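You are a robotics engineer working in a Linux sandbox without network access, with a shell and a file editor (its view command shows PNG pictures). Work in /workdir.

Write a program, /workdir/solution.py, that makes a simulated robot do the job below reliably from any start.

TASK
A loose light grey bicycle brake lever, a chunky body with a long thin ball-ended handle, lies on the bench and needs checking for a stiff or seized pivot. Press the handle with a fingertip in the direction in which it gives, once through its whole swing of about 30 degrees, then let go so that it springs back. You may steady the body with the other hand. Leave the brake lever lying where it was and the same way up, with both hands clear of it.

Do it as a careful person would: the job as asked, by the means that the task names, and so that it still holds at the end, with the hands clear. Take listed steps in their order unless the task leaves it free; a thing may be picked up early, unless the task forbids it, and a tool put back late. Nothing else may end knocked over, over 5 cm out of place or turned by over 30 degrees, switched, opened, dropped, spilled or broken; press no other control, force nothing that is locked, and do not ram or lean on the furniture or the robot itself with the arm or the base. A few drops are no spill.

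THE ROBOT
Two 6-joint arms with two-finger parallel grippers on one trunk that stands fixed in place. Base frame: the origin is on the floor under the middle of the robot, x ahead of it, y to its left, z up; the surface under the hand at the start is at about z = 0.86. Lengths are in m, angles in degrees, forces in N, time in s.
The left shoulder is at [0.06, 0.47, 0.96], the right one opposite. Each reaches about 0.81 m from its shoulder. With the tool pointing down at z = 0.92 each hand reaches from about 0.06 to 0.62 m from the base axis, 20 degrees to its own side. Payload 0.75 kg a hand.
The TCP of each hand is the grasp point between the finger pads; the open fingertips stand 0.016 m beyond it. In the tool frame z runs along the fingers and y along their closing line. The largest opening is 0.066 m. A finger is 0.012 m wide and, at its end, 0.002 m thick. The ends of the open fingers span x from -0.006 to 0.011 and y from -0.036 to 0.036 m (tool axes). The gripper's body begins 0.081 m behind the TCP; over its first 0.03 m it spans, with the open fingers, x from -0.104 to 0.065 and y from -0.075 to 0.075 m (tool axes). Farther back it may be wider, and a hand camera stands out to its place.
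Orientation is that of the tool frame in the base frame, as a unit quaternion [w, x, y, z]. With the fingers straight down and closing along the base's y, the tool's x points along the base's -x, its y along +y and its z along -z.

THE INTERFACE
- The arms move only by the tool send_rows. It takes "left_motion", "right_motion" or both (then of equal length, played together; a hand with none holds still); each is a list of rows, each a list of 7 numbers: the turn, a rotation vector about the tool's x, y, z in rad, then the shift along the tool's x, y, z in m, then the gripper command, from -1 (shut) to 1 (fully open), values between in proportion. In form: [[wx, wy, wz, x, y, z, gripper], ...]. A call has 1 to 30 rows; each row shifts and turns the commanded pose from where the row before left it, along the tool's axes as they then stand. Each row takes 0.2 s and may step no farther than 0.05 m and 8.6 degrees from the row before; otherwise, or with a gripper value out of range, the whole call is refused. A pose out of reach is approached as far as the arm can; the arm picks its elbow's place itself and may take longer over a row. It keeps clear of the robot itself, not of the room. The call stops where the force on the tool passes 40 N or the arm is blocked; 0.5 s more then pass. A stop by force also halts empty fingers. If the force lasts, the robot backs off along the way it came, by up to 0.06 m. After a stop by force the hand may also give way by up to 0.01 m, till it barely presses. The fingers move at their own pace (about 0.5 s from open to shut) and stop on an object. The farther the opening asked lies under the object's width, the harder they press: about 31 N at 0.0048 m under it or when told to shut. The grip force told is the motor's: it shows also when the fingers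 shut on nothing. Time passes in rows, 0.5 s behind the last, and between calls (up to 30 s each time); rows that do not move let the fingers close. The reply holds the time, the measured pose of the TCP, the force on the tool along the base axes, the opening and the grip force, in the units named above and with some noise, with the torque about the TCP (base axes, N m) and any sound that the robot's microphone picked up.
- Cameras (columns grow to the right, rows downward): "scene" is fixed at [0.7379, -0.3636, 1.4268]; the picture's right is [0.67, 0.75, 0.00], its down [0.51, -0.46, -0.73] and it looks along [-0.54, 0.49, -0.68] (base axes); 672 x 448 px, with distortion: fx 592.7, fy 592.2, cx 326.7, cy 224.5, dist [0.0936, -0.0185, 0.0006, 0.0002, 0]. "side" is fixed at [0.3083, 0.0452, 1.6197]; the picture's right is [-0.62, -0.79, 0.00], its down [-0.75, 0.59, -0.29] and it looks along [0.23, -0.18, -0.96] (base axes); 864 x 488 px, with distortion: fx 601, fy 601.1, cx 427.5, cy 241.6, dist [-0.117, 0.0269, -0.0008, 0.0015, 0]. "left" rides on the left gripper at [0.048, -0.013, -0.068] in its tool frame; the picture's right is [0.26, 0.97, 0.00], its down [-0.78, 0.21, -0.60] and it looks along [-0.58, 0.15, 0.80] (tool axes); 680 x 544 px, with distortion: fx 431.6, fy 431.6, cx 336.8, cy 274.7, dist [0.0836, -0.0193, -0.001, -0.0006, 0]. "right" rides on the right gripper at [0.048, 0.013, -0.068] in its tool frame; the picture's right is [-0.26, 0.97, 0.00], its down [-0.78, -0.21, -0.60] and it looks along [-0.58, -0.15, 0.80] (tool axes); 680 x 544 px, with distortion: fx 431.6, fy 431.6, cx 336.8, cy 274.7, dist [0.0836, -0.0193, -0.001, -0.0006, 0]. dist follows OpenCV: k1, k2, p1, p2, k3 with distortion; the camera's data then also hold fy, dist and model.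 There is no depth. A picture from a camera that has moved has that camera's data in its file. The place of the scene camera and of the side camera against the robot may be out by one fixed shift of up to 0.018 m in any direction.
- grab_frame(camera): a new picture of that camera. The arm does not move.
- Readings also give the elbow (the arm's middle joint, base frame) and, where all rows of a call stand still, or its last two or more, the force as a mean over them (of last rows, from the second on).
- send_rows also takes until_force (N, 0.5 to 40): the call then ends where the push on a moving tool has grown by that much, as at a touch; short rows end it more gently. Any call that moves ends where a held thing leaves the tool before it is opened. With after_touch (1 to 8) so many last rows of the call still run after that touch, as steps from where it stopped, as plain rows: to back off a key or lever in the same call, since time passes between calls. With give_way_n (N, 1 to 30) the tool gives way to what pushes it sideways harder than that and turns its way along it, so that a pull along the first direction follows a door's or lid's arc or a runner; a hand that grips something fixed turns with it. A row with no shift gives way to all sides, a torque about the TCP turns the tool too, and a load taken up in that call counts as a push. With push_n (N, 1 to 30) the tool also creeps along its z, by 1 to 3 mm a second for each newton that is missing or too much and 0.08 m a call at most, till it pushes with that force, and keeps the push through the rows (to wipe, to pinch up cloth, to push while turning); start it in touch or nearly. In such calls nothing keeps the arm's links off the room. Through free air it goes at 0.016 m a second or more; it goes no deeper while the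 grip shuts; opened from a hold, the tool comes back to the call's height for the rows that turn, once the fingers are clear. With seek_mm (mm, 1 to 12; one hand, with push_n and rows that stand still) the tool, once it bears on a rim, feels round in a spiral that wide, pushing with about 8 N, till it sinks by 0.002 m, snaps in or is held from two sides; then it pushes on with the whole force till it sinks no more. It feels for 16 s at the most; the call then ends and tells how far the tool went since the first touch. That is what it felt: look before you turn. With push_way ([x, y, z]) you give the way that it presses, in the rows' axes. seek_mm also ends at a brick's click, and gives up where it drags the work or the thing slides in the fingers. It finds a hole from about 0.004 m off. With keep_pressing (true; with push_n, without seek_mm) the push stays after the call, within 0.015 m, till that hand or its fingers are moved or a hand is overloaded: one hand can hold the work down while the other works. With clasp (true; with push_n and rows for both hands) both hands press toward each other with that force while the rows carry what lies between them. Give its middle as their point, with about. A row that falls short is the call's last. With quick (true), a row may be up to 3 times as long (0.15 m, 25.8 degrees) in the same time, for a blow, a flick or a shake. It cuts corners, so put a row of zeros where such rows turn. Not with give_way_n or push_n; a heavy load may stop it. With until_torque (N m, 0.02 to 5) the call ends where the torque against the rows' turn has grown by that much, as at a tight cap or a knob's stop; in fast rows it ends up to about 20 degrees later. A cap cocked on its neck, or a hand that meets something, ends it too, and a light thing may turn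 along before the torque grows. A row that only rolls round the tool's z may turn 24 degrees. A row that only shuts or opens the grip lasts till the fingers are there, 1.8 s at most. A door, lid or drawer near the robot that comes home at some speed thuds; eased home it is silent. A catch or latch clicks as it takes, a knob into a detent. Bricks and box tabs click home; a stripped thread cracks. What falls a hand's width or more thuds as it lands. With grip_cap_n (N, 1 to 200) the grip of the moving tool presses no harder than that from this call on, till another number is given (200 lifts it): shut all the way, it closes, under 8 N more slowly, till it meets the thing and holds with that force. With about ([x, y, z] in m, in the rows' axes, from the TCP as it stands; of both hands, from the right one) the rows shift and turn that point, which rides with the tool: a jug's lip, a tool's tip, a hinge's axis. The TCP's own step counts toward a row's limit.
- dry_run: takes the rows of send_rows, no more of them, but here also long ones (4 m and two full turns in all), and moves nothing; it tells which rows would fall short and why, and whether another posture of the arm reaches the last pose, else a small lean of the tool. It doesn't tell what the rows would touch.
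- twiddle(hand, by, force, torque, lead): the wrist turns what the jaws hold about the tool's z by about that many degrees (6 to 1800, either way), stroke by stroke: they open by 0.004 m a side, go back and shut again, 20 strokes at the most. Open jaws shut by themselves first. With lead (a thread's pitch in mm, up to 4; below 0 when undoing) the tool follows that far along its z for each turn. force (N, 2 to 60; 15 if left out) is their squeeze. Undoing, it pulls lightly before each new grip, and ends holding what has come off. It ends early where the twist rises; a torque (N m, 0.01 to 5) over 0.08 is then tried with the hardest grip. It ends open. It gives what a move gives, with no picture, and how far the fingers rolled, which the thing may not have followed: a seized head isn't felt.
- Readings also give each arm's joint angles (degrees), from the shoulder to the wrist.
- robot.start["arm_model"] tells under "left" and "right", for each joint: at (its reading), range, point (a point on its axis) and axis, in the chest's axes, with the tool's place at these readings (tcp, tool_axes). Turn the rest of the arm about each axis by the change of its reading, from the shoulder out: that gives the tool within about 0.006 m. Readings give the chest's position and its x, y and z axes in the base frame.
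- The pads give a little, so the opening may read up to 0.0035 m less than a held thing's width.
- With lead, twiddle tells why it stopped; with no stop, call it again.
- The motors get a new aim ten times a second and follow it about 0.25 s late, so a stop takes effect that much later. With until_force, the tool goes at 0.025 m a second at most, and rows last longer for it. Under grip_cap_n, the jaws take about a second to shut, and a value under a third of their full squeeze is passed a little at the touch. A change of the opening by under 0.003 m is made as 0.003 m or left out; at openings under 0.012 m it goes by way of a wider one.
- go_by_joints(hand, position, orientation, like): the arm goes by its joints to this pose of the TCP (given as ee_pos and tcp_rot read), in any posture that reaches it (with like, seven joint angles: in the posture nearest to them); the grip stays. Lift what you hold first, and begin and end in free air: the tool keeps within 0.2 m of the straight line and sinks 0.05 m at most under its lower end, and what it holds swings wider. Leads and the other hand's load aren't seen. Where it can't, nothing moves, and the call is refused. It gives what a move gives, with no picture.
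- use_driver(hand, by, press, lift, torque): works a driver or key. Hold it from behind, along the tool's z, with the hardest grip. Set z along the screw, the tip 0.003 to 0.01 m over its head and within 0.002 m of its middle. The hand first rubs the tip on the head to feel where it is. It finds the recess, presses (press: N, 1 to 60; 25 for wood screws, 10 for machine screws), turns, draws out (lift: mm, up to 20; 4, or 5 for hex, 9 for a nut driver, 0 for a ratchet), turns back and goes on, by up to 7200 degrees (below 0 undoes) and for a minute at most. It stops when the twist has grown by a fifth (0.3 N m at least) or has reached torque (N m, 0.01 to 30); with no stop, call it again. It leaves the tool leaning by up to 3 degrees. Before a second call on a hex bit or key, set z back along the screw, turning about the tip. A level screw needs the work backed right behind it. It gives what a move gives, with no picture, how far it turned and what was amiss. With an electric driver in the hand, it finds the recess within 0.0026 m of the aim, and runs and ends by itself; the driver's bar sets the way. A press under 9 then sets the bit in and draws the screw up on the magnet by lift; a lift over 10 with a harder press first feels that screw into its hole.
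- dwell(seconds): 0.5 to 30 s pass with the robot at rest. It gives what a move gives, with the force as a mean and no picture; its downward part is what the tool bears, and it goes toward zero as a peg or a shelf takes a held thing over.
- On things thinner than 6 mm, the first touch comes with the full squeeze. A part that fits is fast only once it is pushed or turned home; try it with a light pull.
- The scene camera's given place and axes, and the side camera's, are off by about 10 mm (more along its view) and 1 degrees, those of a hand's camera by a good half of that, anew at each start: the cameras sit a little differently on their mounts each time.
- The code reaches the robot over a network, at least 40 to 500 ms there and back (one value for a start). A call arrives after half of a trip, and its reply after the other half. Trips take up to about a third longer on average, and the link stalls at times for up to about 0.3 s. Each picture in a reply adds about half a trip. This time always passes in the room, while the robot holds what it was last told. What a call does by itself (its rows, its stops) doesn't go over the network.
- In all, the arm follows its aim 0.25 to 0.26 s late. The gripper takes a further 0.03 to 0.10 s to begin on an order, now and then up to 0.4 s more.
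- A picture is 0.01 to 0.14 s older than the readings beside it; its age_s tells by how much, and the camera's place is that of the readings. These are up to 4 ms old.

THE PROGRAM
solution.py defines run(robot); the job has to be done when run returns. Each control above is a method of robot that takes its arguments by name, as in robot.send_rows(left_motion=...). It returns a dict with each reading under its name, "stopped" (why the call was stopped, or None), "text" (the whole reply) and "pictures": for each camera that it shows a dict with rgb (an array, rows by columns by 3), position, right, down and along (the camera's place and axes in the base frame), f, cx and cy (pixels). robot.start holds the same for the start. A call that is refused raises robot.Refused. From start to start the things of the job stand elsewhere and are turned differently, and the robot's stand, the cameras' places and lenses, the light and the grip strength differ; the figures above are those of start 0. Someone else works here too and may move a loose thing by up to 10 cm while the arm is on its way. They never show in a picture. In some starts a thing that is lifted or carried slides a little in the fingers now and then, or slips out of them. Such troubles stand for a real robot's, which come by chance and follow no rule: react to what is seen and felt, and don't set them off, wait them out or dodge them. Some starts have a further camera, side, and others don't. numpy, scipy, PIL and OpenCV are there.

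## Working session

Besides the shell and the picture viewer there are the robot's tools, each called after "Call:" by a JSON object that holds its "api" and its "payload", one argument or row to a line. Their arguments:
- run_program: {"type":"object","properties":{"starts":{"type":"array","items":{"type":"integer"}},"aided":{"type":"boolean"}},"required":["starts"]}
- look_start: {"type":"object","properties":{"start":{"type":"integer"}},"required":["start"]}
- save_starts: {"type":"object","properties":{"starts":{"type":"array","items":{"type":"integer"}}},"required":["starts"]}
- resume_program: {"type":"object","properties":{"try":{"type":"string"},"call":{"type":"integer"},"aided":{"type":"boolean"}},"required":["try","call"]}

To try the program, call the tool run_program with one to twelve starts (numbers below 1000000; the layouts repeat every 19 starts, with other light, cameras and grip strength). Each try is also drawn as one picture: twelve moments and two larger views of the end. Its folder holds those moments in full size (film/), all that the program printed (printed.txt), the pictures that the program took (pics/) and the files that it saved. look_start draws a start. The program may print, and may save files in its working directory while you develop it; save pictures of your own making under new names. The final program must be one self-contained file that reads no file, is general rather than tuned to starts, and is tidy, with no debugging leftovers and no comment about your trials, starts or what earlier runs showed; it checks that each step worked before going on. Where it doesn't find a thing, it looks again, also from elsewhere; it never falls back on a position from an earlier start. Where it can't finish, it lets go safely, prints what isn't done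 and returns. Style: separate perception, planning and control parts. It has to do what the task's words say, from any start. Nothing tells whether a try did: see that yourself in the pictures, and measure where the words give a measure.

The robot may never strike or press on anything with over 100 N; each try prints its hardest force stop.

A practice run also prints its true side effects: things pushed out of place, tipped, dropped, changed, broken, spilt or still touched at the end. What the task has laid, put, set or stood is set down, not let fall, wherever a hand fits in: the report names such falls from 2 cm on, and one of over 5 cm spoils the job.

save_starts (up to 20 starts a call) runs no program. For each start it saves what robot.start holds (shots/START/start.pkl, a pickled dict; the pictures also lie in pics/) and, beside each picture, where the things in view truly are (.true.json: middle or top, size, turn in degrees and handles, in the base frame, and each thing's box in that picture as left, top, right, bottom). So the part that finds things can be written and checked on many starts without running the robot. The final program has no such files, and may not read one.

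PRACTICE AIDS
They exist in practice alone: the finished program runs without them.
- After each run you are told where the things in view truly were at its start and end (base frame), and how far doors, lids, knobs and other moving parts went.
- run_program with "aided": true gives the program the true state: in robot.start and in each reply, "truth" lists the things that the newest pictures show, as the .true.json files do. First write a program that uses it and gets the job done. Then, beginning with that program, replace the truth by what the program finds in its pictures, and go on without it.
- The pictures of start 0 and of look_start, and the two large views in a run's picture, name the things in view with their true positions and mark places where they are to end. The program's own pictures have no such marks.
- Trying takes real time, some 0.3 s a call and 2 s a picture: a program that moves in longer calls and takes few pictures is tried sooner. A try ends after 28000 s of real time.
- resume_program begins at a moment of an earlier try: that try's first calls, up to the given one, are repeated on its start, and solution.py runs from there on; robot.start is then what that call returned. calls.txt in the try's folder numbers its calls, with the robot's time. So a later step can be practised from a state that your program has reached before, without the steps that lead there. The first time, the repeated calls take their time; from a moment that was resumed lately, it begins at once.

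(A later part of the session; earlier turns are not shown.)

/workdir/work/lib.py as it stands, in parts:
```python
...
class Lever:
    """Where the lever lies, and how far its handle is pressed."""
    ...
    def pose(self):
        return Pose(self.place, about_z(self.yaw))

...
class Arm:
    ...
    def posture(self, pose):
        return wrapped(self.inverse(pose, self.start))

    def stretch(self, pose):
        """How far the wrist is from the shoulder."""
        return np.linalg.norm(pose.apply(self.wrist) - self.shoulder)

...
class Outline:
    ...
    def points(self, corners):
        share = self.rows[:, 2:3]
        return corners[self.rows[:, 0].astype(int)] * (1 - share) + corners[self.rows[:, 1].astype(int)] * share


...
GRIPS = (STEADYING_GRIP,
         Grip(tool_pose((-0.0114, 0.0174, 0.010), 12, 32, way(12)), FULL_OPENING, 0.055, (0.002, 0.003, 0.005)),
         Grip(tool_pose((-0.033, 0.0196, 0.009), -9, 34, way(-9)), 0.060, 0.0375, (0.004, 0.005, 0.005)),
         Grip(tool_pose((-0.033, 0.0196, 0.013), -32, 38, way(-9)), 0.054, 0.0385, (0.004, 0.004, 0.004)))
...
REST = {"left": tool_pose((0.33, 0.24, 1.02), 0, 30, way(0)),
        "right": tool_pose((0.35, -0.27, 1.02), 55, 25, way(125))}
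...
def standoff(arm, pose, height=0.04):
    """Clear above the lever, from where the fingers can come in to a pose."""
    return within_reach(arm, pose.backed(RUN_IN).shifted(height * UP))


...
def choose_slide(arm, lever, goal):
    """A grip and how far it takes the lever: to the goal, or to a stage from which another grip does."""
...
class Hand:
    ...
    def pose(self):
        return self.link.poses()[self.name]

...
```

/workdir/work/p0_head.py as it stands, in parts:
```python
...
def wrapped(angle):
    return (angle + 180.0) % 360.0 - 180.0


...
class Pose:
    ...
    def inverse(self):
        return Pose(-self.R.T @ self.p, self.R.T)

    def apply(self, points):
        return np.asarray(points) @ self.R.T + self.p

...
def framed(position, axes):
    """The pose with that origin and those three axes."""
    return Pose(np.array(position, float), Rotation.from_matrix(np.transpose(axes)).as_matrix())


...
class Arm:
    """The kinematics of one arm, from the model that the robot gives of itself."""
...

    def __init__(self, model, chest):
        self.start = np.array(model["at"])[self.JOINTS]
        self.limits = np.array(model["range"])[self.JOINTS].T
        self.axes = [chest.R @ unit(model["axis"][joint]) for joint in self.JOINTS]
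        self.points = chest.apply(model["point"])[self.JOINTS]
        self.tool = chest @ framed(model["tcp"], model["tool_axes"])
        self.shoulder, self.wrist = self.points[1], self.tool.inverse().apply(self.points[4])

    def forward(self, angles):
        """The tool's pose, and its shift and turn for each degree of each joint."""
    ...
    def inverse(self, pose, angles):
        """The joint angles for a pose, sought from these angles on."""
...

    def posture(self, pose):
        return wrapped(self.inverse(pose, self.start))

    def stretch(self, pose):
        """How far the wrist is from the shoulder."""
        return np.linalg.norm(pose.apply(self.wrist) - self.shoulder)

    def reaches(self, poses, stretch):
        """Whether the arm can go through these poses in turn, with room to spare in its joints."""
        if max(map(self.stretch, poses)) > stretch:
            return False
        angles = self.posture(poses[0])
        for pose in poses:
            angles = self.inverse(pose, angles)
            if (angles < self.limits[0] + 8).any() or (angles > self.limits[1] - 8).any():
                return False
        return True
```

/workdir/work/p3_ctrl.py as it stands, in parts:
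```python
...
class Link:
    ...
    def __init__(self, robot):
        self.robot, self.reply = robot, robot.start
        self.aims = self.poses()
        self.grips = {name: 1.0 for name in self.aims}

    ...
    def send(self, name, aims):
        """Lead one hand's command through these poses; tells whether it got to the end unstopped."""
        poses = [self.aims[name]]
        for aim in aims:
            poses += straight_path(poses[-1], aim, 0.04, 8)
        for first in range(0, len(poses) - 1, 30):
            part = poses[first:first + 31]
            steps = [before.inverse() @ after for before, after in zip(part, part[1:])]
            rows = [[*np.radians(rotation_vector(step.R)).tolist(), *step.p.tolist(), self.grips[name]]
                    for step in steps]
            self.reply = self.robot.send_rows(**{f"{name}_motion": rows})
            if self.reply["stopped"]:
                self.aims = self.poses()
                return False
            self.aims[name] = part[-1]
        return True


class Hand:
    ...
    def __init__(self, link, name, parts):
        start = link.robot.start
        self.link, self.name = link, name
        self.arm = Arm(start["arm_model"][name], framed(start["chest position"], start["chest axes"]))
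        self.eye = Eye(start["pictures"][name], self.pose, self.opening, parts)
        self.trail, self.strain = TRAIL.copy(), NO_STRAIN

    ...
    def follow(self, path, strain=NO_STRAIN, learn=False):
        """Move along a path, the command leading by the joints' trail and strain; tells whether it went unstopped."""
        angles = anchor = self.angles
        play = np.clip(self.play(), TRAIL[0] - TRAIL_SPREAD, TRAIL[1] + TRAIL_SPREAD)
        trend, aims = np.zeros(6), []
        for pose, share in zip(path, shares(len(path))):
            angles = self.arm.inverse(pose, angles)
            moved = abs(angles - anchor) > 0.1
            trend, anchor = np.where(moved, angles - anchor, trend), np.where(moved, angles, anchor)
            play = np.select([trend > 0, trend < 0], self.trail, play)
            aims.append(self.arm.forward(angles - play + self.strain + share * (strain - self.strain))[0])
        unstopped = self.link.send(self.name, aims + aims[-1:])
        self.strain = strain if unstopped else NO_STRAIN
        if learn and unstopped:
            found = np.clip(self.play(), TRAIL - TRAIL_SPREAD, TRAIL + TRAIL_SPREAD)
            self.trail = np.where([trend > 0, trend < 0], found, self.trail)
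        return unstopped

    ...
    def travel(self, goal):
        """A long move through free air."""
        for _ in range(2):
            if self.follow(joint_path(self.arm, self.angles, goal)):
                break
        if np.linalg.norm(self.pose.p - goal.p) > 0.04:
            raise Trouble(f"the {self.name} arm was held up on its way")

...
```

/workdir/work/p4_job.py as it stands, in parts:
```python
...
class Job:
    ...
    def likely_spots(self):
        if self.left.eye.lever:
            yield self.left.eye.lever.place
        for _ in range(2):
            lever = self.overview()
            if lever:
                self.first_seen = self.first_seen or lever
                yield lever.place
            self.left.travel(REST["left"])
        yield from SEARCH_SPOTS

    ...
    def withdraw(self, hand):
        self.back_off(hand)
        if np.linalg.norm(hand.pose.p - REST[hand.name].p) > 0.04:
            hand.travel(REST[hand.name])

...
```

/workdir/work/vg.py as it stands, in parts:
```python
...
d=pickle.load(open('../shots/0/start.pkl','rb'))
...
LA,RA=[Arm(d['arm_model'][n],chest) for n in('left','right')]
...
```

```bash
cd /workdir/work && cat tplan.py dbg.py mk.sh st.sh lg.sh; ls /workdir; ls /workdir/tries | tail -20
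```

```text
import time
from lib import *
from vg import LA as L,RA as R
np.set_printoptions(precision=0,suppress=True,linewidth=200)
def chain(a,b):
    o=[]
    for _ in range(4):
        g,st=choose_slide(L,a,b); o.append((GRIPS.index(g),round(st.yaw),int(1e3*max(L.stretch(x.pose@g.pose) for x in(a,st))))); a=st
        if st.is_near(b,.001,.1): break
    return o
for c in [(.48,0),(.38,.05),(.48,.05),(.38,0),(.53,.15),(.38,.1),(.53,.1),(.43,.05),(.48,.15),(.53,0),(.53,-.05),(.53,-.1),(.53,.25),(.45,-.07),(.6,.1),(.3,.1)]:
  for yaw in (-4,4):
    lv=Lever(np.array([c[0]+.004,c[1]-.021,.86]),yaw); t=time.time()
    try:
        w=choose_work_place(L,R,lv,min(lv.place[0],.534)-.08)
        print(c,yaw,(w.place-lv.place)[:2]*1e3,w.yaw,chain(lv,w),chain(w,lv),'%.1fs'%(time.time()-t))
    except Trouble as e: print(c,yaw,e)


# ---------------- debug ----------------
import pickle as _pk, sys as _sys
np.set_printoptions(precision=1, suppress=True, linewidth=220)
_LOG=[]; _N=[0]; _TR=[None]; _OUT=[]
def _p(*a):
    _OUT.append(' '.join(str(x) for x in a)); open('log.txt','w').write('\n'.join(_OUT)+'\n')
def _tr(r):
    T={t['name']:t for t in r.get('truth',[])}
    if not T: return ''
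    return (T.get('brake lever arm',{}).get('now'),*[T.get('brake lever',{}).get(k) for k in('centre','yaw','tilt')])
_STD=('time_s','left_','right_','chest','stops so far')
def _extra(r): return [l for l in r['text'].split('\n') if l and not l.startswith(_STD) and 'joints allow' not in l and not l.startswith('truth')]
def _who(k=2):
    f=_sys._getframe(k); n=[]
    while f and f.f_code.co_name!='attempt': n.append(f.f_code.co_name); f=f.f_back
    return '<'.join(x for x in n if not x.startswith('_') and x!='retry')[:34]
_follow=Hand.follow
def _f(s,path,strain=NO_STRAIN,learn=False):
    q0=s.angles; ok=_follow(s,path,strain,learn); r=s.link.reply; G=path[-1]
    o='left' if s.name=='right' else 'right'
    _LOG.append(dict(n=s.name,q0=q0,q=s.angles,play=s.play(),strain=s.strain,J=s.arm.forward(s.angles)[1],F=r[s.name+'_wrist_force'],M=r[s.name+'_moment'],ok=ok,who=_who(),wd=s.arm.stretch(s.pose))); _pk.dump(_LOG,open('log.pkl','wb'))
    _p(f"t{r['time_s']:.0f} {s.name[0]} {_who()} err {(s.pose.p-G.p)*1e3} {np.linalg.norm(rotation_vector(s.pose.R@G.R.T)):.1f} play {s.play()} wd {s.arm.stretch(s.pose):.3f} F {np.round(r[s.name+'_wrist_force'])} w {s.opening*1e3:.1f}",(f"oF {np.round(r[o+'_wrist_force'])} {r[o+'_moment']} {r[o+'_width']}" if 'advance' in _who() else ''),r['stopped'] or '',_extra(r) or '')
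    return ok
Hand.follow=_f
_sf=Hand.set_fingers
def _g(s,opening,rows=5):
    _sf(s,opening,rows); r=s.link.reply
    if rows>1: _p(f"   fingers {s.name[0]} {s.opening*1e3:.1f} {r[s.name+'_finger_force']}",r['stopped'] or '',_extra(r) or '')
Hand.set_fingers=_g
def _pic(s,camera):
    r=s.robot.grab_frame(camera=camera); _TR[0]=_tr(r); return r['pictures'][camera]
Link.picture=_pic
_vo=Eye.view_of
def _v(s,picture,opening):
    v,c=_vo(s,picture,opening); s._last=(picture,v,c); return v,c
Eye.view_of=_v
_acc=Eye.accept
def _a(s,sightings):
    ok=_acc(s,sightings); picture,v,(tool,mount)=s._last
    g=best_of(sightings,s.parts,0.45) or max(sightings,key=lambda x:x.score,default=None)
    name='l' if len(s.parts)==2 else 'r'
    im=np.ascontiguousarray(picture['rgb'][...,::-1])
    if g:
        cam=Pose(tool.p,rotation(g.skew)@tool.R)
        _p(f"     look{_N[0]} {name} {'' if ok else 'FAILED'} x{len(sightings)} {g.lever.place*1e3} yaw {g.lever.yaw:.1f} sw {g.lever.swing:.1f} skew {g.skew[:2]} q {g.fit.share(BODY_PIECES):.2f} {g.fit.share(HANDLE_PIECES):.2f} n{g.fit.matched.sum():.0f} mq {s.mount_quality:.2f} tip {(g.lever.pose.inverse()@cam).apply(FINGERTIP)*1e3} c {bearing((g.lever.pose.inverse()@cam).R[:,1]):.1f} T {_TR[0]}")
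        for p in Outline(v,[((cam@mount).inverse()@g.lever.pose).apply(q) for q in lever_pieces(g.lever.swing)]).pixels: cv2.circle(im,tuple(int(a) for a in np.round(p*16)),12,(0,255,0) if ok else (0,0,255),-1,16,4)
    cv2.putText(im,f'{_N[0]} {name} {_who()}',(5,25),0,.7,(0,255,255),2); cv2.imwrite(f'ov{_N[0]:02d}.jpg',im); _N[0]+=1
    return ok
Eye.accept=_a
_ov=Job.overview
def _o(s):
    l=_ov(s); _p('overview',l and (l.place*1e3,round(l.yaw,1)),_TR[0]); return l
Job.overview=_o
_cw=choose_work_place
def choose_work_place(a,b,lever,x):
    w=_cw(a,b,lever,x); _p('work',(w.place-lever.place)*1e3,w.yaw-lever.yaw); return w
_ti=Trouble.__init__
def _t(s,*a): _p('TROUBLE',*a); print('trouble:',*a); _ti(s,*a)
Trouble.__init__=_t
_adv=Stroke.advance
def _w(s,angle):
    ok=_adv(s,angle); _p(f'        by {angle:.1f} gap {s.gap:.1f} swing {s.swing:.1f} slip {s.slip:.1f} spot {(s.right.on_lever.inverse().apply(PRESS_SPOT))*1e3} strain {s.right.strain}'); return ok
Stroke.advance=_w
#!/bin/bash
cd /workdir/work
cat p0_head.py p1_perc.py p2_plan.py p3_ctrl.py p4_job.py > lib.py
if [ "$1" = final ]; then cp lib.py ../solution.py; else cat lib.py dbg.py > ../solution.py; fi
python3 -c "import ast;ast.parse(open('/workdir/solution.py').read())" && python3 -m pyflakes lib.py 2>/dev/null; wc -l lib.py
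#!/bin/bash
# stroke summary of a run
python3 - "$@" <<'PY'
import sys,glob,re
for a in sys.argv[1:]:
  for d in sorted(glob.glob(f'/workdir/runs/{a}*')):
    print(d.split('/')[-1]); L=open(d+'/log.txt').read().split('\n'); mv=r=l=None
    sq=lambda s:re.sub(r'\s+',' ',s).replace('[ ','[').replace(' ]',']')
    g=lambda p,s:(re.search(p,s) or [0,''])[1]
    for i,x in enumerate(L):
        if 'advance' in x and x[0]=='t': mv=x
        elif ' look' in x:
            if re.search(r'look\d+ r',x): r=x
            else: l=x
            if 'FAILED' in x: print(sq(x)[:110])
        elif x.strip().startswith('by '):
            print(sq(x.split('strain')[0]),'| T',g(r'T \(([-\d.]+)',l),'tilt',g(r'(\d+)\)$',l),'ry',g(r'yaw ([-\d.]+)',r),'ly',g(r'yaw ([-\d.]+)',l),'err',sq(g(r'err (\[.*?\])',mv)),'F',sq(g(r' F (\[.*?\])',mv)),'Mz',g(r'([-\d.]+)\] 0\.0',mv),'w',g(r'\] (0\.0\d*)',mv),'thud'*('thud' in mv),'STOP'*('stopped' in mv))
        elif 'TROUBLE' in x or 'fingers l' in x and float(x.split()[3])>3 or 'work' in x[:5] or 'stopped' in x: print(sq(x)[:60],g(r'(stopped.{70})',x))
PY
#!/bin/bash
# compact log: lg.sh run [from] [to]
f=$(ls -d /workdir/runs/$1* | head -1)/log.txt
sed -e 's/play \[[^]]*\] //' -e 's/skew \[[^]]*\] //' -e 's/ mq [0-9.]*//' -e 's/  */ /g' -e 's/\[ /[/g' $f | cut -c1-190 | sed -n "${2:-1},${3:-999}p"
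pics
runs
shots
solution.py
start0
workls: cannot access '/workdir/tries': No such file or directory
```

```bash
cd /workdir/work && ls ../runs | tail -8; ./lg.sh 023_start12 | grep -n "" | sed -n '1,20p;58,110p' | cut -c1-260
```

```text
023_start0
023_start1
023_start10
023_start12
023_start13
023_start17
023_start18
023_start4
1:t4 r travel<withdraw<find<steady_body<p err [-0.6 -1.6 5.4] 0.9 wd 0.371 F [12. 8. 5.] w 66.0 
2:overview (array([528.6, 76.8, 860. ]), np.float64(0.4)) (-0.0, [0.53, 0.1, 0.882], -90.0, 0)
3:t13 l travel<find<steady_body<press_hand err [-0.7 -0.9 -1.5] 0.5 wd 0.525 F [-12. 13. -1.] w 66.0 
4: look0 l x4 [529.3 80.7 856.5] yaw 0.9 sw 0.0 q 0.95 0.98 n356 tip [-2.9 -4.9 126.8] c -103.3 T (-0.0, [0.53, 0.1, 0.882], -90.0, 0)
5:work [-60. 0. 0.] -48.0
6:t18 l move<hold<bring<steady_body<press_ err [-0.1 -2.1 -1. ] 0.2 wd 0.540 F [-6. 8. 1.] w 66.0 
7: look1 l x1 [529.3 79.6 855.9] yaw 1.3 sw 0.0 q 0.95 0.94 n423 tip [-27.1 12.9 73.3] c -78.4 T (-0.0, [0.53, 0.1, 0.882], -90.0, 0)
8:t20 l move<steer<close_in<hold<bring<ste err [-1.4 1.1 -2.2] 0.4 wd 0.530 F [2. -3. 6.] w 66.0 
9: look2 l x1 [529.4 81.5 857.2] yaw 1.2 sw 0.0 q 0.94 0.98 n386 tip [-28.8 12.9 29.7] c -78.2 T (-0.0, [0.53, 0.1, 0.882], -90.0, 0)
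10:t21 l move<steer<close_in<hold<bring<ste err [0.8 -0.1 0.4] 0.2 wd 0.527 F [15. -19. -2.] w 66.0 
11: look3 l x1 [529.7 82.2 857.6] yaw 1.2 sw 0.0 q 0.93 0.99 n415 tip [-26.6 13.5 33.6] c -77.7 T (-0.0, [0.53, 0.1, 0.882], -90.0, 0)
12:t23 l move<steer<close_in<hold<bring<ste err [-0.5 1.6 -4.8] 0.7 wd 0.527 F [-5. 4. 4.] w 66.0 
13: look4 l x1 [530.6 81.6 857.3] yaw 1.3 sw 0.0 q 0.86 0.80 n391 tip [-13.8 18.5 5.2] c -78.0 T (-0.0, [0.53, 0.1, 0.882], -90.0, 0)
14:t25 l move<steer<close_in<hold<bring<ste err [1.2 -0.1 1.9] 0.5 wd 0.530 F [-14. 18. 0.] w 66.0 
15: look5 l x1 [530.3 81.5 857.3] yaw 1.3 sw -0.0 q 0.88 0.85 n415 tip [-11.4 16.4 11.6] c -78.2 T (-0.0, [0.53, 0.1, 0.882], -90.0, 0)
16: fingers l 56.8 24.7 
17: look6 l x1 [531.3 79.7 857.8] yaw 0.4 sw -0.0 q 0.89 0.85 n403 tip [-12.3 17.2 11.5] c -77.4 T (-0.0, [0.531, 0.098, 0.882], -91.0, 0)
18:t34 l slide<bring<steady_body<press_hand err [2.9 -1.4 6.7] 1.1 wd 0.446 F [12. -13. -4.] w 55.0 
19: look7 l x1 [473.6 79.4 862.7] yaw -48.9 sw -0.0 q 0.90 0.84 n379 tip [-13.5 15.5 10. ] c -75.3 T (-0.0, [0.486, 0.092, 0.883], -141.0, 2)
20: fingers l 66.0 0.0 
58: look26 r x1 [458.2 77. 865.5] yaw -85.3 sw 0.0 q 0.00 0.88 n171 tip [93.7 -73.4 32.4] c 60.0 T (26.0, [0.476, 0.088, 0.883], -150.0, 2)
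59: look27 l x1 [459.5 74.3 863.7] yaw -58.8 sw 26.2 q 0.62 0.56 n226 tip [10.7 30.5 8.8] c -32.1 T (26.0, [0.476, 0.088, 0.883], -150.0, 2)
60: by 9.7 gap 0.6 swing 26.2 slip 2.7 spot [10.6 14.8 -1.7] strain [1.7 0.3 0.3 -0.1 0.3 0.7]
61:t86 r advance<press<press_handle err [4.9 -4.2 1.9] 0.7 wd 0.450 F [20. 6. -2.] w 48.5 oF [3. -7. 11.] [0.39, -0.01, -1.66] 0.0592 ['heard: thud']
62: look28 r x1 [457.7 76.8 865.4] yaw -90.3 sw 0.0 q 0.00 0.86 n167 tip [94.3 -74.4 32.2] c 62.2 T (30.0, [0.475, 0.088, 0.883], -151.0, 2)
63: look29 l x1 [458.5 74.4 863.8] yaw -59.8 sw 30.1 q 0.64 0.50 n229 tip [10.7 30.5 8.8] c -32.0 T (30.0, [0.475, 0.088, 0.883], -151.0, 2)
64: by 8.1 gap 0.4 swing 30.1 slip 2.8 spot [11.2 15.3 -1.3] strain [2.1 0.5 0.3 0.2 0.4 0.4]
65:t88 r advance<press<press_handle err [4. -2. -0.5] 0.7 wd 0.449 F [14. -6. 8.] w 48.8 oF [-5. -1. 7.] [0.24, -0.36, -1.6] 0.0595 
66: look30 r x1 [456.1 76.9 864.4] yaw -91.1 sw 0.0 q 0.00 0.85 n165 tip [93.8 -74.6 30.4] c 62.6 T (30.0, [0.474, 0.088, 0.883], -152.0, 2)
67: look31 l x1 [457.3 74.3 864.2] yaw -60.7 sw 30.1 q 0.63 0.56 n235 tip [10.9 30.5 8.8] c -31.5 T (30.0, [0.474, 0.088, 0.883], -152.0, 2)
68: by 3.4 gap 0.5 swing 30.1 slip 3.3 spot [11.3 15.2 -3. ] strain [2.5 0.7 0.2 0.7 0.3 0.1]
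69:t90 r let_go<press_handle err [-2.3 0.6 -3.2] 0.6 wd 0.450 F [10. -2. -11.] w 48.3 
70:t92 r let_go<press_handle err [-1.3 -0.5 -2.7] 0.7 wd 0.453 F [-3. -15. -0.] w 48.0 
71:t93 r let_go<press_handle err [-1.9 -0.9 -1.9] 0.4 wd 0.458 F [-6. -12. -2.] w 47.5 
72:t95 r let_go<press_handle err [0.2 -0.4 -1.2] 0.6 wd 0.470 F [-9. -14. -0.] w 47.0 
73:t97 r let_go<press_handle err [1.1 -0.5 1.1] 0.3 wd 0.488 F [-11. -11. -1.] w 46.7 
74:t99 r let_go<press_handle err [3.6 -2. 1.9] 0.4 wd 0.508 F [-12. -11. -0.] w 46.5 
75:t101 r let_go<press_handle err [0.9 -1.6 0.7] 0.3 wd 0.544 F [-18. -14. -1.] w 46.0 
76:t104 r back_out<back_off<withdraw<find<ch err [1.3 -1.4 -1.1] 0.2 wd 0.551 F [0. -0. -8.] w 46.0 
77:t108 r travel<withdraw<find<check_return err [-2.3 -0.5 6.4] 1.5 wd 0.369 F [11. 7. 5.] w 46.0 
78: fingers l 66.0 0.0 
79:t112 l back_out<back_off<find<check_retur err [-0.1 -0.4 -1.4] 0.2 wd 0.554 F [21. -16. 0.] w 66.0 
80:t115 l travel<find<check_return err [-1.4 2.6 -0.7] 0.6 wd 0.476 F [12. -16. 2.] w 66.0 
81: look32 l x5 [465.7 81. 857.9] yaw -49.9 sw -0.0 q 0.87 0.88 n372 tip [-4.3 -11.4 126.1] c -56.8 T (-0.0, [0.484, 0.093, 0.882], -141.0, 0)
82: look33 l x1 [465.5 80.8 858.1] yaw -50.1 sw -0.2 q 0.93 0.91 n388 tip [-4.5 -11.2 126. ] c -56.7 T (-0.0, [0.484, 0.093, 0.882], -141.0, 0)
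83:t118 l travel<find<put_back err [-1.3 1.3 -1.7] 0.4 wd 0.478 F [-11. 13. -2.] w 66.0 
84: look34 l x5 [466.3 80.8 857.7] yaw -50.1 sw -0.2 q 0.89 0.91 n409 tip [-3.1 -1.8 125.3] c -55.7 T (-0.0, [0.484, 0.093, 0.882], -141.0, 0)
85:t122 l move<hold<bring<put_back err [-4.9 -32.8 27.9] 26.8 wd 0.441 F [13. -14. 0.] w 54.0 ['left hand out of reach, approached as far as the arm can: row 5 (row 5: joint 6 at its end (1 is 
86: look35 l x1 [470.2 80.8 862.6] yaw -49.8 sw -0.2 q 0.95 1.00 n454 tip [-28.9 8.4 96.7] c -75.3 T (-0.0, [0.484, 0.093, 0.882], -141.0, 0)
87:t126 l move<steer<close_in<hold<bring<put err [-1.8 -29.3 28.6] 27.5 wd 0.430 F [13. -12. -2.] w 54.0 
88: look36 l x1 [471.6 81.1 862.3] yaw -49.5 sw -0.2 q 0.94 0.94 n447 tip [-27.5 14.5 63.4] c -74.9 T (-0.0, [0.484, 0.093, 0.882], -141.0, 0)
89:t129 l move<steer<close_in<hold<bring<put err [3.5 -26.7 28.8] 28.1 wd 0.432 F [14. -12. -2.] w 54.0 
90: look37 l x1 [471.3 80.9 862.6] yaw -49.5 sw -0.2 q 0.94 0.93 n476 tip [-25.6 21.2 63.2] c -73.6 T (-0.0, [0.484, 0.093, 0.882], -141.0, 0)
91:t132 l move<steer<close_in<hold<bring<put err [2.9 -26.9 27.9] 27.9 wd 0.432 F [13. -12. -2.] w 54.0 
92: look38 l x1 [471.5 80.8 862.5] yaw -49.5 sw -0.2 q 0.95 0.92 n459 tip [-26.1 20.4 62.6] c -74.0 T (-0.0, [0.484, 0.093, 0.882], -141.0, 0)
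93:t135 l move<steer<close_in<hold<bring<put err [2.7 -27.1 28.4] 28.2 wd 0.432 F [14. -13. -2.] w 54.0 
94: look39 l x1 [471.4 80.8 862.6] yaw -49.6 sw -0.2 q 0.95 0.92 n460 tip [-25.7 20.1 62.9] c -73.6 T (-0.0, [0.484, 0.093, 0.882], -141.0, 0)
95:t138 l move<steer<close_in<hold<bring<put err [2.3 -25.5 28.2] 28.2 wd 0.432 F [15. -14. -2.] w 54.0 
96: look40 l x1 [471.2 80.8 862.6] yaw -49.5 sw -0.2 q 0.95 0.91 n453 tip [-27.2 21.2 63.1] c -73.7 T (-0.0, [0.484, 0.093, 0.882], -141.0, 0)
97:t141 l move<steer<close_in<hold<bring<put err [3.1 -27.2 29. ] 27.9 wd 0.433 F [15. -13. -2.] w 54.0 
98: look41 l x1 [471.4 80.8 862.5] yaw -49.6 sw -0.2 q 0.95 0.94 n467 tip [-25.7 20.2 63.8] c -73.8 T (-0.0, [0.484, 0.093, 0.882], -141.0, 0)
99:TROUBLE the left hand did not get to its place at the lever
100:t145 l back_out<back_off<find<put_back err [-5.2 -45.2 47.2] 29.2 wd 0.502 F [1. 1. -9.] w 54.0 
101:t147 l travel<find<put_back err [13.5 -29.5 1. ] 29.0 wd 0.568 F [14. -26. 1.] w 54.0 
102: look42 l x5 [463.9 76.3 849.1] yaw -49.7 sw -0.0 q 0.85 0.99 n232 tip [27.2 3.5 137.9] c -28.9 T (-0.0, [0.484, 0.093, 0.882], -141.0, 0)
103:t150 l move<hold<bring<put_back err [28.3 -94.1 95.6] 86.2 wd 0.604 F [-10. 21. -4.] w 54.0 ['left hand out of reach, approached as far as the arm can: row 2 (row 2: the arm is stretched; sh
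104: look43 l x1 [466.8 70.4 855.6] yaw -50.7 sw 0.0 q 0.87 1.00 n263 tip [28.1 9. 163. ] c -17.9 T (-0.0, [0.484, 0.093, 0.882], -141.0, 0)
105:t152 l move<steer<close_in<hold<bring<put err [25.2 -89.8 126.8] 87.2 wd 0.606 F [-4. 9. -0.] w 54.0 ['left hand out of reach, approached as far as the arm can: row 1 (row 1: the arm is stre
106: look44 l x1 [466.8 73. 846.5] yaw -50.8 sw 0.0 q 0.90 1.00 n266 tip [30.6 7.7 173.6] c -17.3 T (-0.0, [0.484, 0.093, 0.882], -141.0, 0)
107:t154 l move<steer<close_in<hold<bring<put err [24.9 -92.4 131.1] 87.7 wd 0.606 F [2. -2. 0.] w 54.0 ['left hand out of reach, approached as far as the arm can: row 1 (row 1: the arm is stret
108: look45 l x1 [468.2 69.9 848.1] yaw -50.9 sw 0.0 q 0.90 1.00 n267 tip [27.8 8.5 167.5] c -17.1 T (-0.0, [0.484, 0.093, 0.882], -141.0, 0)
109:t155 l move<steer<close_in<hold<bring<put err [23.4 -89.5 129.3] 87.6 wd 0.606 F [0. -1. 1.] w 54.0 ['left hand out of reach, approached as far as the arm can: row 1 (row 1: the arm is stret
110: look46 l x1 [467.8 68.9 848.3] yaw -50.9 sw -0.0 q 0.93 1.00 n269 tip [27.3 9.4 167. ] c -17.2 T (-0.0, [0.484, 0.093, 0.882], -141.0, 0)
```

```bash
cd /workdir/work && cat vg.py | head -30; python3 tplan.py; grep -h "out of reach" ../runs/023_start12/log.txt | head -3 | cut -c1-700
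```

```text
import pickle
from lib import *
from scipy.spatial import cKDTree
np.set_printoptions(precision=1,suppress=True,linewidth=200)
def box(a,b):
    return np.stack(np.meshgrid(*[np.linspace(l,h,max(2,int((h-l)/6)+1)) for l,h in zip(a,b)]),-1).reshape(-1,3)/1e3
parts={'slider':box((-30,-75,-115),(30,75,-70)),'cam':box((30,-25,-85),(62,25,-55)),'brk':box((-104,-25,-135),(-30,25,-81)),'wrist':box((-35,-35,-240),(35,35,-115)),'fing':box((-13,-45,-70),(19,45,-20))}
def clear(L,P): 
    b=min((cKDTree(L.apply(a)).query(P.apply(b))[0].min(),ka,kb) for ka,a in parts.items() for kb,b in parts.items()); return f'{b[0]*1e3:.0f} {b[1]}-{b[2]}'
def vgrip(c,al,be,u,v,z):
    """u,v: closing centre at plate level; z: height of the mid fingertip"""
    R=about_z(c)@rotation((-be,0,0))@rotation((0,-al,0))@np.array([[0,1,0],[1,0,0],[0,0,-1.]]).T
    p=about_z(c)@[u/1e3,v/1e3,.026]; p=p+R[:,2]*((z/1e3-.026)/R[2,2])
    return Pose(p-R@FINGERTIP,R)
d=pickle.load(open('../shots/0/start.pkl','rb'))
chest=framed(d['chest position'],d['chest axes'])
LA,RA=[Arm(d['arm_model'][n],chest) for n in('left','right')]
if __name__=='__main__':
    print(LA.wrist,LA.shoulder,LA.limits)
    for al,be in((0,0),(10,0),(15,0),(10,10),(10,-10),(15,-10)):
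        G=vgrip(-35,al,be,-11.5,29.5,13)
        print(al,be,G.R[:,2],[G.apply(f[:4]).mean(0)*1e3 for f in finger_pieces(.066)])
        for hd in(80,100,120):
            PP=tool_pose(PRESS_SPOT,hd,31,-ROD_WAY,point=(FINGERTIP[0],PRESS_OPENING/2-.0058,0))
            print('   ',hd,[clear(G,Pose(np.zeros(3),about_z(-s))@PP) for s in(-6,15,32,42)])
(0.48, 0) -4 [-60.  30.] -28 [(2, -28, 524)] [(2, -4, 524)] 0.1s
(0.48, 0) 4 [-70.  20.] -26 [(2, -26, 539)] [(2, 4, 539)] 0.2s
(0.38, 0.05) -4 [-20. -10.] -16 [(0, -16, 504)] [(0, -4, 504)] 0.1s
(0.38, 0.05) 4 [  0. -10.] -20 [(0, -20, 517)] [(0, 4, 517)] 0.2s
(0.48, 0.05) -4 [-50.   0.] -34 [(1, -34, 537)] [(1, -4, 537)] 0.3s
(0.48, 0.05) 4 [-50.   0.] -32 [(1, -32, 552)] [(1, 4, 552)] 0.3s
(0.38, 0) -4 [0. 0.] -16 [(0, -16, 546)] [(0, -4, 546)] 0.0s
(0.38, 0) 4 [  0. -10.] -14 [(0, -14, 553)] [(0, 4, 553)] 0.1s
(0.53, 0.15) -4 [-70. -50.] -46 [(0, -46, 550)] [(0, -4, 550)] 0.3s
(0.53, 0.15) 4 [-70. -30.] -50 [(0, -50, 542)] [(0, 4, 542)] 0.3s
(0.38, 0.1) -4 [-20. -20.] -22 [(0, -22, 475)] [(0, -4, 475)] 0.2s
(0.38, 0.1) 4 [-10. -10.] -26 [(0, -26, 477)] [(0, 4, 477)] 0.3s
(0.53, 0.1) -4 [-70.   0.] -46 [(1, -46, 528)] [(1, -4, 528)] 0.3s
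(0.53, 0.1) 4 [-80.   0.] -44 [(1, -44, 542)] [(1, 4, 542)] 0.3s
(0.43, 0.05) -4 [-20.   0.] -28 [(0, -28, 535)] [(0, -4, 535)] 0.2s
(0.43, 0.05) 4 [-20. -20.] -26 [(0, -26, 546)] [(0, 4, 546)] 0.4s
(0.48, 0.15) -4 [-30. -40.] -46 [(0, -46, 536)] [(0, -4, 536)] 0.5s
(0.48, 0.15) 4 [-20. -30.] -50 [(0, -50, 541)] [(0, 4, 541)] 0.6s
(0.53, 0) -4 [-80.  80.] -46 [(2, -25, 551), (0, -46, 554)] [(0, -4, 554), (2, -4, 551)] 0.3s
(0.53, 0) 4 [-80.  80.] -44 [(3, -8, 526), (0, -44, 553)] [(0, 4, 553), (3, 4, 526)] 0.3s
(0.53, -0.05) -4 [-80. 130.] -46 [(3, -14, 556), (0, -46, 554)] [(0, -4, 554), (3, -4, 556)] 0.4s
(0.53, -0.05) 4 [-80. 130.] -44 [(3, -8, 566), (0, -44, 553)] [(0, 4, 553), (3, 4, 566)] 0.4s
(0.53, -0.1) -4 the lever is out of the left hand's reach
(0.53, -0.1) 4 the lever is out of the left hand's reach
(0.53, 0.25) -4 [ -80. -140.] -46 [(0, -46, 536)] [(0, -4, 536)] 0.4s
(0.53, 0.25) 4 [ -70. -130.] -50 [(0, -50, 541)] [(0, 4, 541)] 0.3s
(0.45, -0.07) -4 [-70.  60.] -16 [(3, -16, 530)] [(3, -4, 530)] 0.1s
(0.45, -0.07) 4 [-70.  60.] -14 [(3, -14, 543)] [(3, 4, 543)] 0.1s
(0.6, 0.1) -4 [-140.    0.] -46 [(2, -25, 525), (0, -46, 550)] [(0, -4, 550), (2, -4, 525)] 0.4s
(0.6, 0.1) 4 [-140.    0.] -50 [(2, -23, 535), (0, -50, 553)] [(0, 4, 553), (2, 4, 535)] 0.4s
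(0.3, 0.1) -4 [0. 0.] -16 [(0, -16, 423)] [(0, -4, 423)] 0.0s
(0.3, 0.1) 4 [0. 0.] -14 [(0, -14, 422)] [(0, 4, 422)] 0.1s
t122 l move<hold<bring<put_back err [ -4.9 -32.8  27.9] 26.8 play [ 14.4  -6.6   2.3 -39.9 -17.2  57.1] wd 0.441 F [ 13. -14.   0.] w 54.0   ['left hand out of reach, approached as far as the arm can: row 5 (row 5: joint 6 at its end (1 is at the shoulder); short by 0.004 m and 3.0 degrees)']
t150 l move<hold<bring<put_back err [ 28.3 -94.1  95.6] 86.2 play [ 32.1  35.2 -75.6 -93.6  50.3 113.7] wd 0.604 F [-10.  21.  -4.] w 54.0   ['left hand out of reach, approached as far as the arm can: row 2 (row 2: the arm is stretched; short by 0.009 m and 5.0 degrees)']
t152 l move<steer<close_in<hold<bring<put err [ 25.2 -89.8 126.8] 87.2 play [ 31.8  34.4 -80.7 -98.2  56.4 118.3] wd 0.606 F [-4.  9. -0.] w 54.0   ['left hand out of reach, approached as far as the arm can: row 1 (row 1: the arm is stretched; short by 0.012 m and 7.0 degrees)']
```

```bash
cd /workdir/work && cat > t1.py <<'E'
import pickle
from lib import *
from vg import LA as L,RA as R
np.set_printoptions(precision=1,suppress=True,linewidth=200)
print(L.limits)
lg=pickle.load(open('../runs/023_start12/log.pkl','rb'))
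for i,e in enumerate(lg):
    if e['n']=='left' and i<45: print(i,e['who'],e['q0'],e['q'])
lv=Lever(np.array([.4663,.0808,.8577]),-50.1); home=Lever(np.array([.5303,.0815,.8573]),1.3)
for g in GRIPS:
    for x in (lv,home):
        P=x.pose@g.pose
        print(GRIPS.index(g),L.posture(P),round(L.stretch(P),3),L.posture(standoff(L,P)))
print([GRIPS.index(choose_slide(L,lv,home)[0])],choose_slide(L,lv,home)[1])
E
python3 t1.py; grep -n "out of reach" -B3 -A3 ../runs/023_start12/calls.txt | head -40 | cut -c1-300
```

```text
[[-175. -104.    2. -175. -105. -175.]
 [ 175.   70.  178.  175.  126.  175.]]
1 travel<find<steady_body<press_hand [40.   5.2 85.7 -0.  89.7 39.9] [  48.    28.5   71.2  -29.7   50.2 -131.4]
2 move<hold<bring<steady_body<press_ [  48.    28.6   70.9  -29.5   50.3 -131.5] [  50.5   36.    65.   -29.7   66.3 -107.2]
3 move<steer<close_in<hold<bring<ste [  50.5   36.    65.   -29.7   66.3 -107.2] [  50.5   38.1   69.3  -31.1   61.2 -103.8]
4 move<steer<close_in<hold<bring<ste [  50.5   38.1   69.3  -31.1   61.2 -103.8] [  49.9   37.1   70.3  -30.4   59.5 -103.4]
5 move<steer<close_in<hold<bring<ste [  49.9   37.1   70.3  -30.4   59.5 -103.4] [  48.2   40.1   70.5  -30.3   56.  -103.5]
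6 move<steer<close_in<hold<bring<ste [  48.2   40.1   70.5  -30.3   56.  -103.5] [  48.4   40.3   69.   -30.9   57.1 -103.9]
7 slide<bring<steady_body<press_hand [  48.5   40.6   68.4  -30.9   57.8 -104.1] [  42.2   25.    96.3   -3.    25.7 -168.8]
8 back_out<back_off<hold<steady_body [  42.2   24.9   96.6   -3.2   25.6 -168.7] [  42.3   16.4   95.9   -2.6   34.6 -169.1]
9 move<hold<steady_body<press_handle [  42.3   16.3   96.    -2.5   34.5 -169.2] [  37.2   35.3   58.4    9.4   76.6 -138.7]
10 move<steer<close_in<hold<steady_bo [  37.2   35.3   58.4    9.4   76.6 -138.7] [  36.7   40.7   56.6   12.1   73.2 -141.2]
11 move<steer<close_in<hold<steady_bo [  36.7   40.7   56.6   12.1   73.2 -141.2] [  37.5   43.9   56.    12.1   71.  -141.3]
12 move<steer<close_in<hold<steady_bo [  37.5   43.9   56.    12.1   71.  -141.3] [  37.4   44.2   55.7   11.6   71.9 -141.5]
32 back_out<back_off<find<check_retur [  37.2   44.3   56.1   11.9   72.  -141.6] [  36.5   35.7   58.9   11.8   77.8 -141.2]
33 travel<find<check_return [  36.5   35.7   58.9   11.8   77.8 -141.2] [  53.5   18.    87.5  -32.1   45.7 -126.3]
34 travel<find<put_back [  53.5   18.    87.5  -32.1   45.7 -126.3] [  52.5   18.5   87.1  -32.3   45.6 -126.3]
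35 move<hold<bring<put_back [  52.5   18.6   86.9  -32.4   45.6 -126.3] [  41.3   13.4   97.8    5.    32.4 -174.7]
36 move<steer<close_in<hold<bring<put [  41.3   13.4   97.8    5.    32.4 -174.7] [  40.8   16.2  100.8    4.8   25.9 -174.8]
37 move<steer<close_in<hold<bring<put [  40.8   16.2  100.8    4.8   25.9 -174.8] [  40.1   16.7  100.2    5.    25.9 -174.4]
38 move<steer<close_in<hold<bring<put [  40.1   16.7  100.2    5.    25.9 -174.4] [  40.2   16.7  100.4    4.8   25.8 -174.4]
39 move<steer<close_in<hold<bring<put [  40.2   16.7  100.4    4.8   25.8 -174.4] [  40.3   16.7  100.3    4.4   25.9 -173.7]
40 move<steer<close_in<hold<bring<put [  40.3   16.7  100.3    4.4   25.9 -173.7] [  40.3   16.6  100.4    4.    26.2 -173.6]
41 move<steer<close_in<hold<bring<put [  40.3   16.6  100.4    4.    26.2 -173.6] [  40.4   16.7   99.9    3.9   26.4 -173.5]
42 back_out<back_off<find<put_back [  40.4   16.7   99.9    3.9   26.4 -173.5] [  56.8   17.9   79.4  -40.1   59.4 -118.5]
43 travel<find<put_back [  56.8   17.9   79.4  -40.1   59.4 -118.5] [  59.7   41.5   51.7  -47.6   81.2 -108.3]
44 move<hold<bring<put_back [  59.7   41.3   52.   -47.7   81.  -108.2] [  60.4   56.4   18.8  -52.6   99.1 -114.5]
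0 [  38.1   42.6   59.     9.3   70.3 -139.6] 0.554 [  37.5   35.5   58.7    9.    77.7 -138.9]
0 [ 37.6  46.2  52.4  -0.9  69.4 -85.9] 0.567 [ 37.7  35.4  58.9  -0.9  73.7 -85.9]
1 [  42.8   25.    97.1   -5.7   26.  -170.9] 0.444 [  43.    17.    96.3   -4.6   34.9 -172.1]
1 [  49.3   41.3   68.1  -33.2   59.2 -103. ] 0.533 [  50.7   36.    65.   -31.2   67.1 -106.7]
2 [ 36.   22.5 102.6  29.9  26.1 133.1] 0.423 [ 35.1  14.2 101.8  23.6  34.7 140. ]
2 [  48.4   31.6   86.9  -34.7   39.8 -116.5] 0.479 [  49.7   24.4   85.8  -30.6   47.4 -121.5]
3 [ 29.7  26.3  97.2  47.4  41.5 123.6] 0.443 [ 27.9  18.9  95.8  41.5  48.9 130.6]
3 [  43.5   26.7   96.6  -22.6   20.9 -120.4] 0.446 [  44.    18.2   96.9  -17.2   28.7 -125.9]
[3] Lever(place=array([0.5, 0.1, 0.9]), yaw=-24.4, swing=0.0)
```

```bash
cd /workdir/work && mkdir -p bak && cp p*.py bak/ && python3 - <<'E'
import re
def sub(f,a,b):
    s=open(f).read(); assert s.count(a)==1,(f,a,s.count(a)); open(f,'w').write(s.replace(a,b))
sub('p0_head.py','''    def __init__(self, model, chest):
''','''    def __init__(self, model, chest, rest):
''')
sub('p0_head.py','''        self.shoulder, self.wrist = self.points[1], self.tool.inverse().apply(self.points[4])
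''','''        self.shoulder, self.wrist = self.points[1], self.tool.inverse().apply(self.points[4])
        self.rest, self.rest_angles = rest, wrapped(self.inverse(rest, self.start))
''')
sub('p0_head.py','''    def posture(self, pose):
        return wrapped(self.inverse(pose, self.start))
''','''    def posture(self, pose):
        """The joint angles for a pose, as the arm gets there from its rest without winding its wrist round."""
        return self.inverse(pose, self.rest_angles)

    def within_limits(self, angles, margin):
        return np.clip(angles, self.limits[0] + margin, self.limits[1] - margin)
''')
sub('p0_head.py','''            if (angles < self.limits[0] + 8).any() or (angles > self.limits[1] - 8).any():
''','''            if (self.within_limits(angles, 8) != angles).any():
''')
sub('p3_ctrl.py','''framed(start["chest position"], start["chest axes"]))''','''framed(start["chest position"], start["chest axes"]), REST[name])''')
sub('p3_ctrl.py','''            angles = self.arm.inverse(pose, angles)
            moved''','''            angles = self.arm.within_limits(self.arm.inverse(pose, angles), 2)
            moved''')
sub('p3_ctrl.py','''            if self.reply["stopped"]:
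''','''            if self.reply["stopped"] or "out of reach" in self.reply["text"]:
''')
sub('p4_job.py','''        if np.linalg.norm(hand.pose.p - REST[hand.name].p) > 0.04:
            hand.travel(REST[hand.name])''','''        if np.linalg.norm(hand.pose.p - hand.arm.rest.p) > 0.04:
            hand.travel(hand.arm.rest)''')
sub('p4_job.py','''self.left.travel(REST["left"])''','''self.left.travel(self.left.arm.rest)''')
sub('vg.py',"Arm(d['arm_model'][n],chest)","Arm(d['arm_model'][n],chest,REST[n])")
E
./mk.sh; python3 - <<'E'
import sys; sys.path.insert(0,'/workdir/work')
import os; os.chdir('/workdir/work')
from vg import *
print(LA.rest_angles,RA.rest_angles,LA.start,RA.start)
E
python3 t1.py | tail -10; python3 tplan.py
```

```text
1112 lib.py
[  55.5  -14.   115.9  -27.6   62.9 -115. ] [ 26.7 -16.  115.8  13.6  58.7  75.1] [60.6 18.4 64.7  0.  97.5 60.6] [50.2  7.  84.1 -0.1 89.5 50.1]
44 move<hold<bring<put_back [  59.7   41.3   52.   -47.7   81.  -108.2] [  60.4   56.4   18.8  -52.6   99.1 -114.5]
0 [  38.1   42.6   59.     9.3   70.3 -139.6] 0.554 [  37.5   35.5   58.7    9.    77.7 -138.9]
0 [ 37.6  46.2  52.4  -0.9  69.4 -85.9] 0.567 [ 37.7  35.4  58.9  -0.9  73.7 -85.9]
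1 [  42.8   25.    97.1   -5.7   26.  -170.9] 0.444 [  43.    17.    96.3   -4.6   34.9 -172.1]
1 [  49.3   41.3   68.1  -33.2   59.2 -103. ] 0.533 [  50.7   36.    65.   -31.2   67.1 -106.7]
2 [  36.    22.5  102.6   29.9   26.1 -226.9] 0.423 [  35.1   14.2  101.8   23.6   34.7 -220. ]
2 [  48.4   31.6   86.9  -34.7   39.8 -116.5] 0.479 [  49.7   24.4   85.8  -30.6   47.4 -121.5]
3 [  29.7   26.3   97.2   47.4   41.5 -236.4] 0.443 [  27.9   18.9   95.8   41.5   48.9 -229.4]
3 [  43.5   26.7   96.6  -22.6   20.9 -120.4] 0.446 [  44.    18.2   96.9  -17.2   28.7 -125.9]
[0] Lever(place=array([0.5, 0.1, 0.9]), yaw=1.3000000000000043, swing=0.0)
(0.48, 0) -4 [-60.  30.] -28 [(2, -28, 524)] [(2, -4, 524)] 0.1s
(0.48, 0) 4 [-70.  20.] -26 [(2, -26, 539)] [(2, 4, 539)] 0.1s
(0.38, 0.05) -4 [-20. -10.] -16 [(0, -16, 504)] [(0, -4, 504)] 0.0s
(0.38, 0.05) 4 [  0. -10.] -20 [(0, -20, 517)] [(0, 4, 517)] 0.1s
(0.48, 0.05) -4 [-50.   0.] -34 [(1, -34, 537)] [(1, -4, 537)] 0.1s
(0.48, 0.05) 4 [-50.   0.] -32 [(1, -32, 552)] [(1, 4, 552)] 0.2s
(0.38, 0) -4 [0. 0.] -16 [(0, -16, 546)] [(0, -4, 546)] 0.0s
(0.38, 0) 4 [  0. -10.] -14 [(0, -14, 553)] [(0, 4, 553)] 0.0s
(0.53, 0.15) -4 [-70. -50.] -46 [(0, -46, 550)] [(0, -4, 550)] 0.2s
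(0.53, 0.15) 4 [-70. -30.] -50 [(0, -50, 542)] [(0, 4, 542)] 0.2s
(0.38, 0.1) -4 [-20. -20.] -22 [(0, -22, 475)] [(0, -4, 475)] 0.1s
(0.38, 0.1) 4 [-10. -10.] -26 [(0, -26, 477)] [(0, 4, 477)] 0.2s
(0.53, 0.1) -4 [-70.   0.] -46 [(1, -46, 528)] [(1, -4, 528)] 0.1s
(0.53, 0.1) 4 [-80.   0.] -44 [(1, -44, 542)] [(1, 4, 542)] 0.2s
(0.43, 0.05) -4 [-20.   0.] -28 [(0, -28, 535)] [(0, -4, 535)] 0.1s
(0.43, 0.05) 4 [-20. -20.] -26 [(0, -26, 546)] [(0, 4, 546)] 0.2s
(0.48, 0.15) -4 [-30. -40.] -46 [(0, -46, 536)] [(0, -4, 536)] 0.2s
(0.48, 0.15) 4 [-20. -30.] -50 [(0, -50, 541)] [(0, 4, 541)] 0.3s
(0.53, 0) -4 [-80.  80.] -46 [(2, -25, 551), (0, -46, 554)] [(0, -4, 554), (2, -4, 551)] 0.2s
(0.53, 0) 4 [-80.  80.] -44 [(3, -8, 526), (0, -44, 553)] [(0, 4, 553), (3, 4, 526)] 0.2s
(0.53, -0.05) -4 [-80. 130.] -46 [(3, -14, 556), (0, -46, 554)] [(0, -4, 554), (3, -4, 556)] 0.3s
(0.53, -0.05) 4 [-80. 130.] -44 [(3, -8, 566), (0, -44, 553)] [(0, 4, 553), (3, 4, 566)] 0.3s
(0.53, -0.1) -4 the lever is out of the left hand's reach
(0.53, -0.1) 4 the lever is out of the left hand's reach
(0.53, 0.25) -4 [ -80. -140.] -46 [(0, -46, 536)] [(0, -4, 536)] 0.3s
(0.53, 0.25) 4 [ -70. -130.] -50 [(0, -50, 541)] [(0, 4, 541)] 0.2s
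(0.45, -0.07) -4 [-70.  60.] -16 [(3, -16, 530)] [(3, -4, 530)] 0.1s
(0.45, -0.07) 4 [-70.  60.] -14 [(3, -14, 543)] [(3, 4, 543)] 0.1s
(0.6, 0.1) -4 [-140.    0.] -46 [(2, -25, 525), (0, -46, 550)] [(0, -4, 550), (2, -4, 525)] 0.3s
(0.6, 0.1) 4 [-140.    0.] -50 [(2, -23, 535), (0, -50, 553)] [(0, 4, 553), (2, 4, 535)] 0.3s
(0.3, 0.1) -4 [0. 0.] -16 [(0, -16, 423)] [(0, -4, 423)] 0.0s
(0.3, 0.1) 4 [0. 0.] -14 [(0, -14, 422)] [(0, 4, 422)] 0.0s
```

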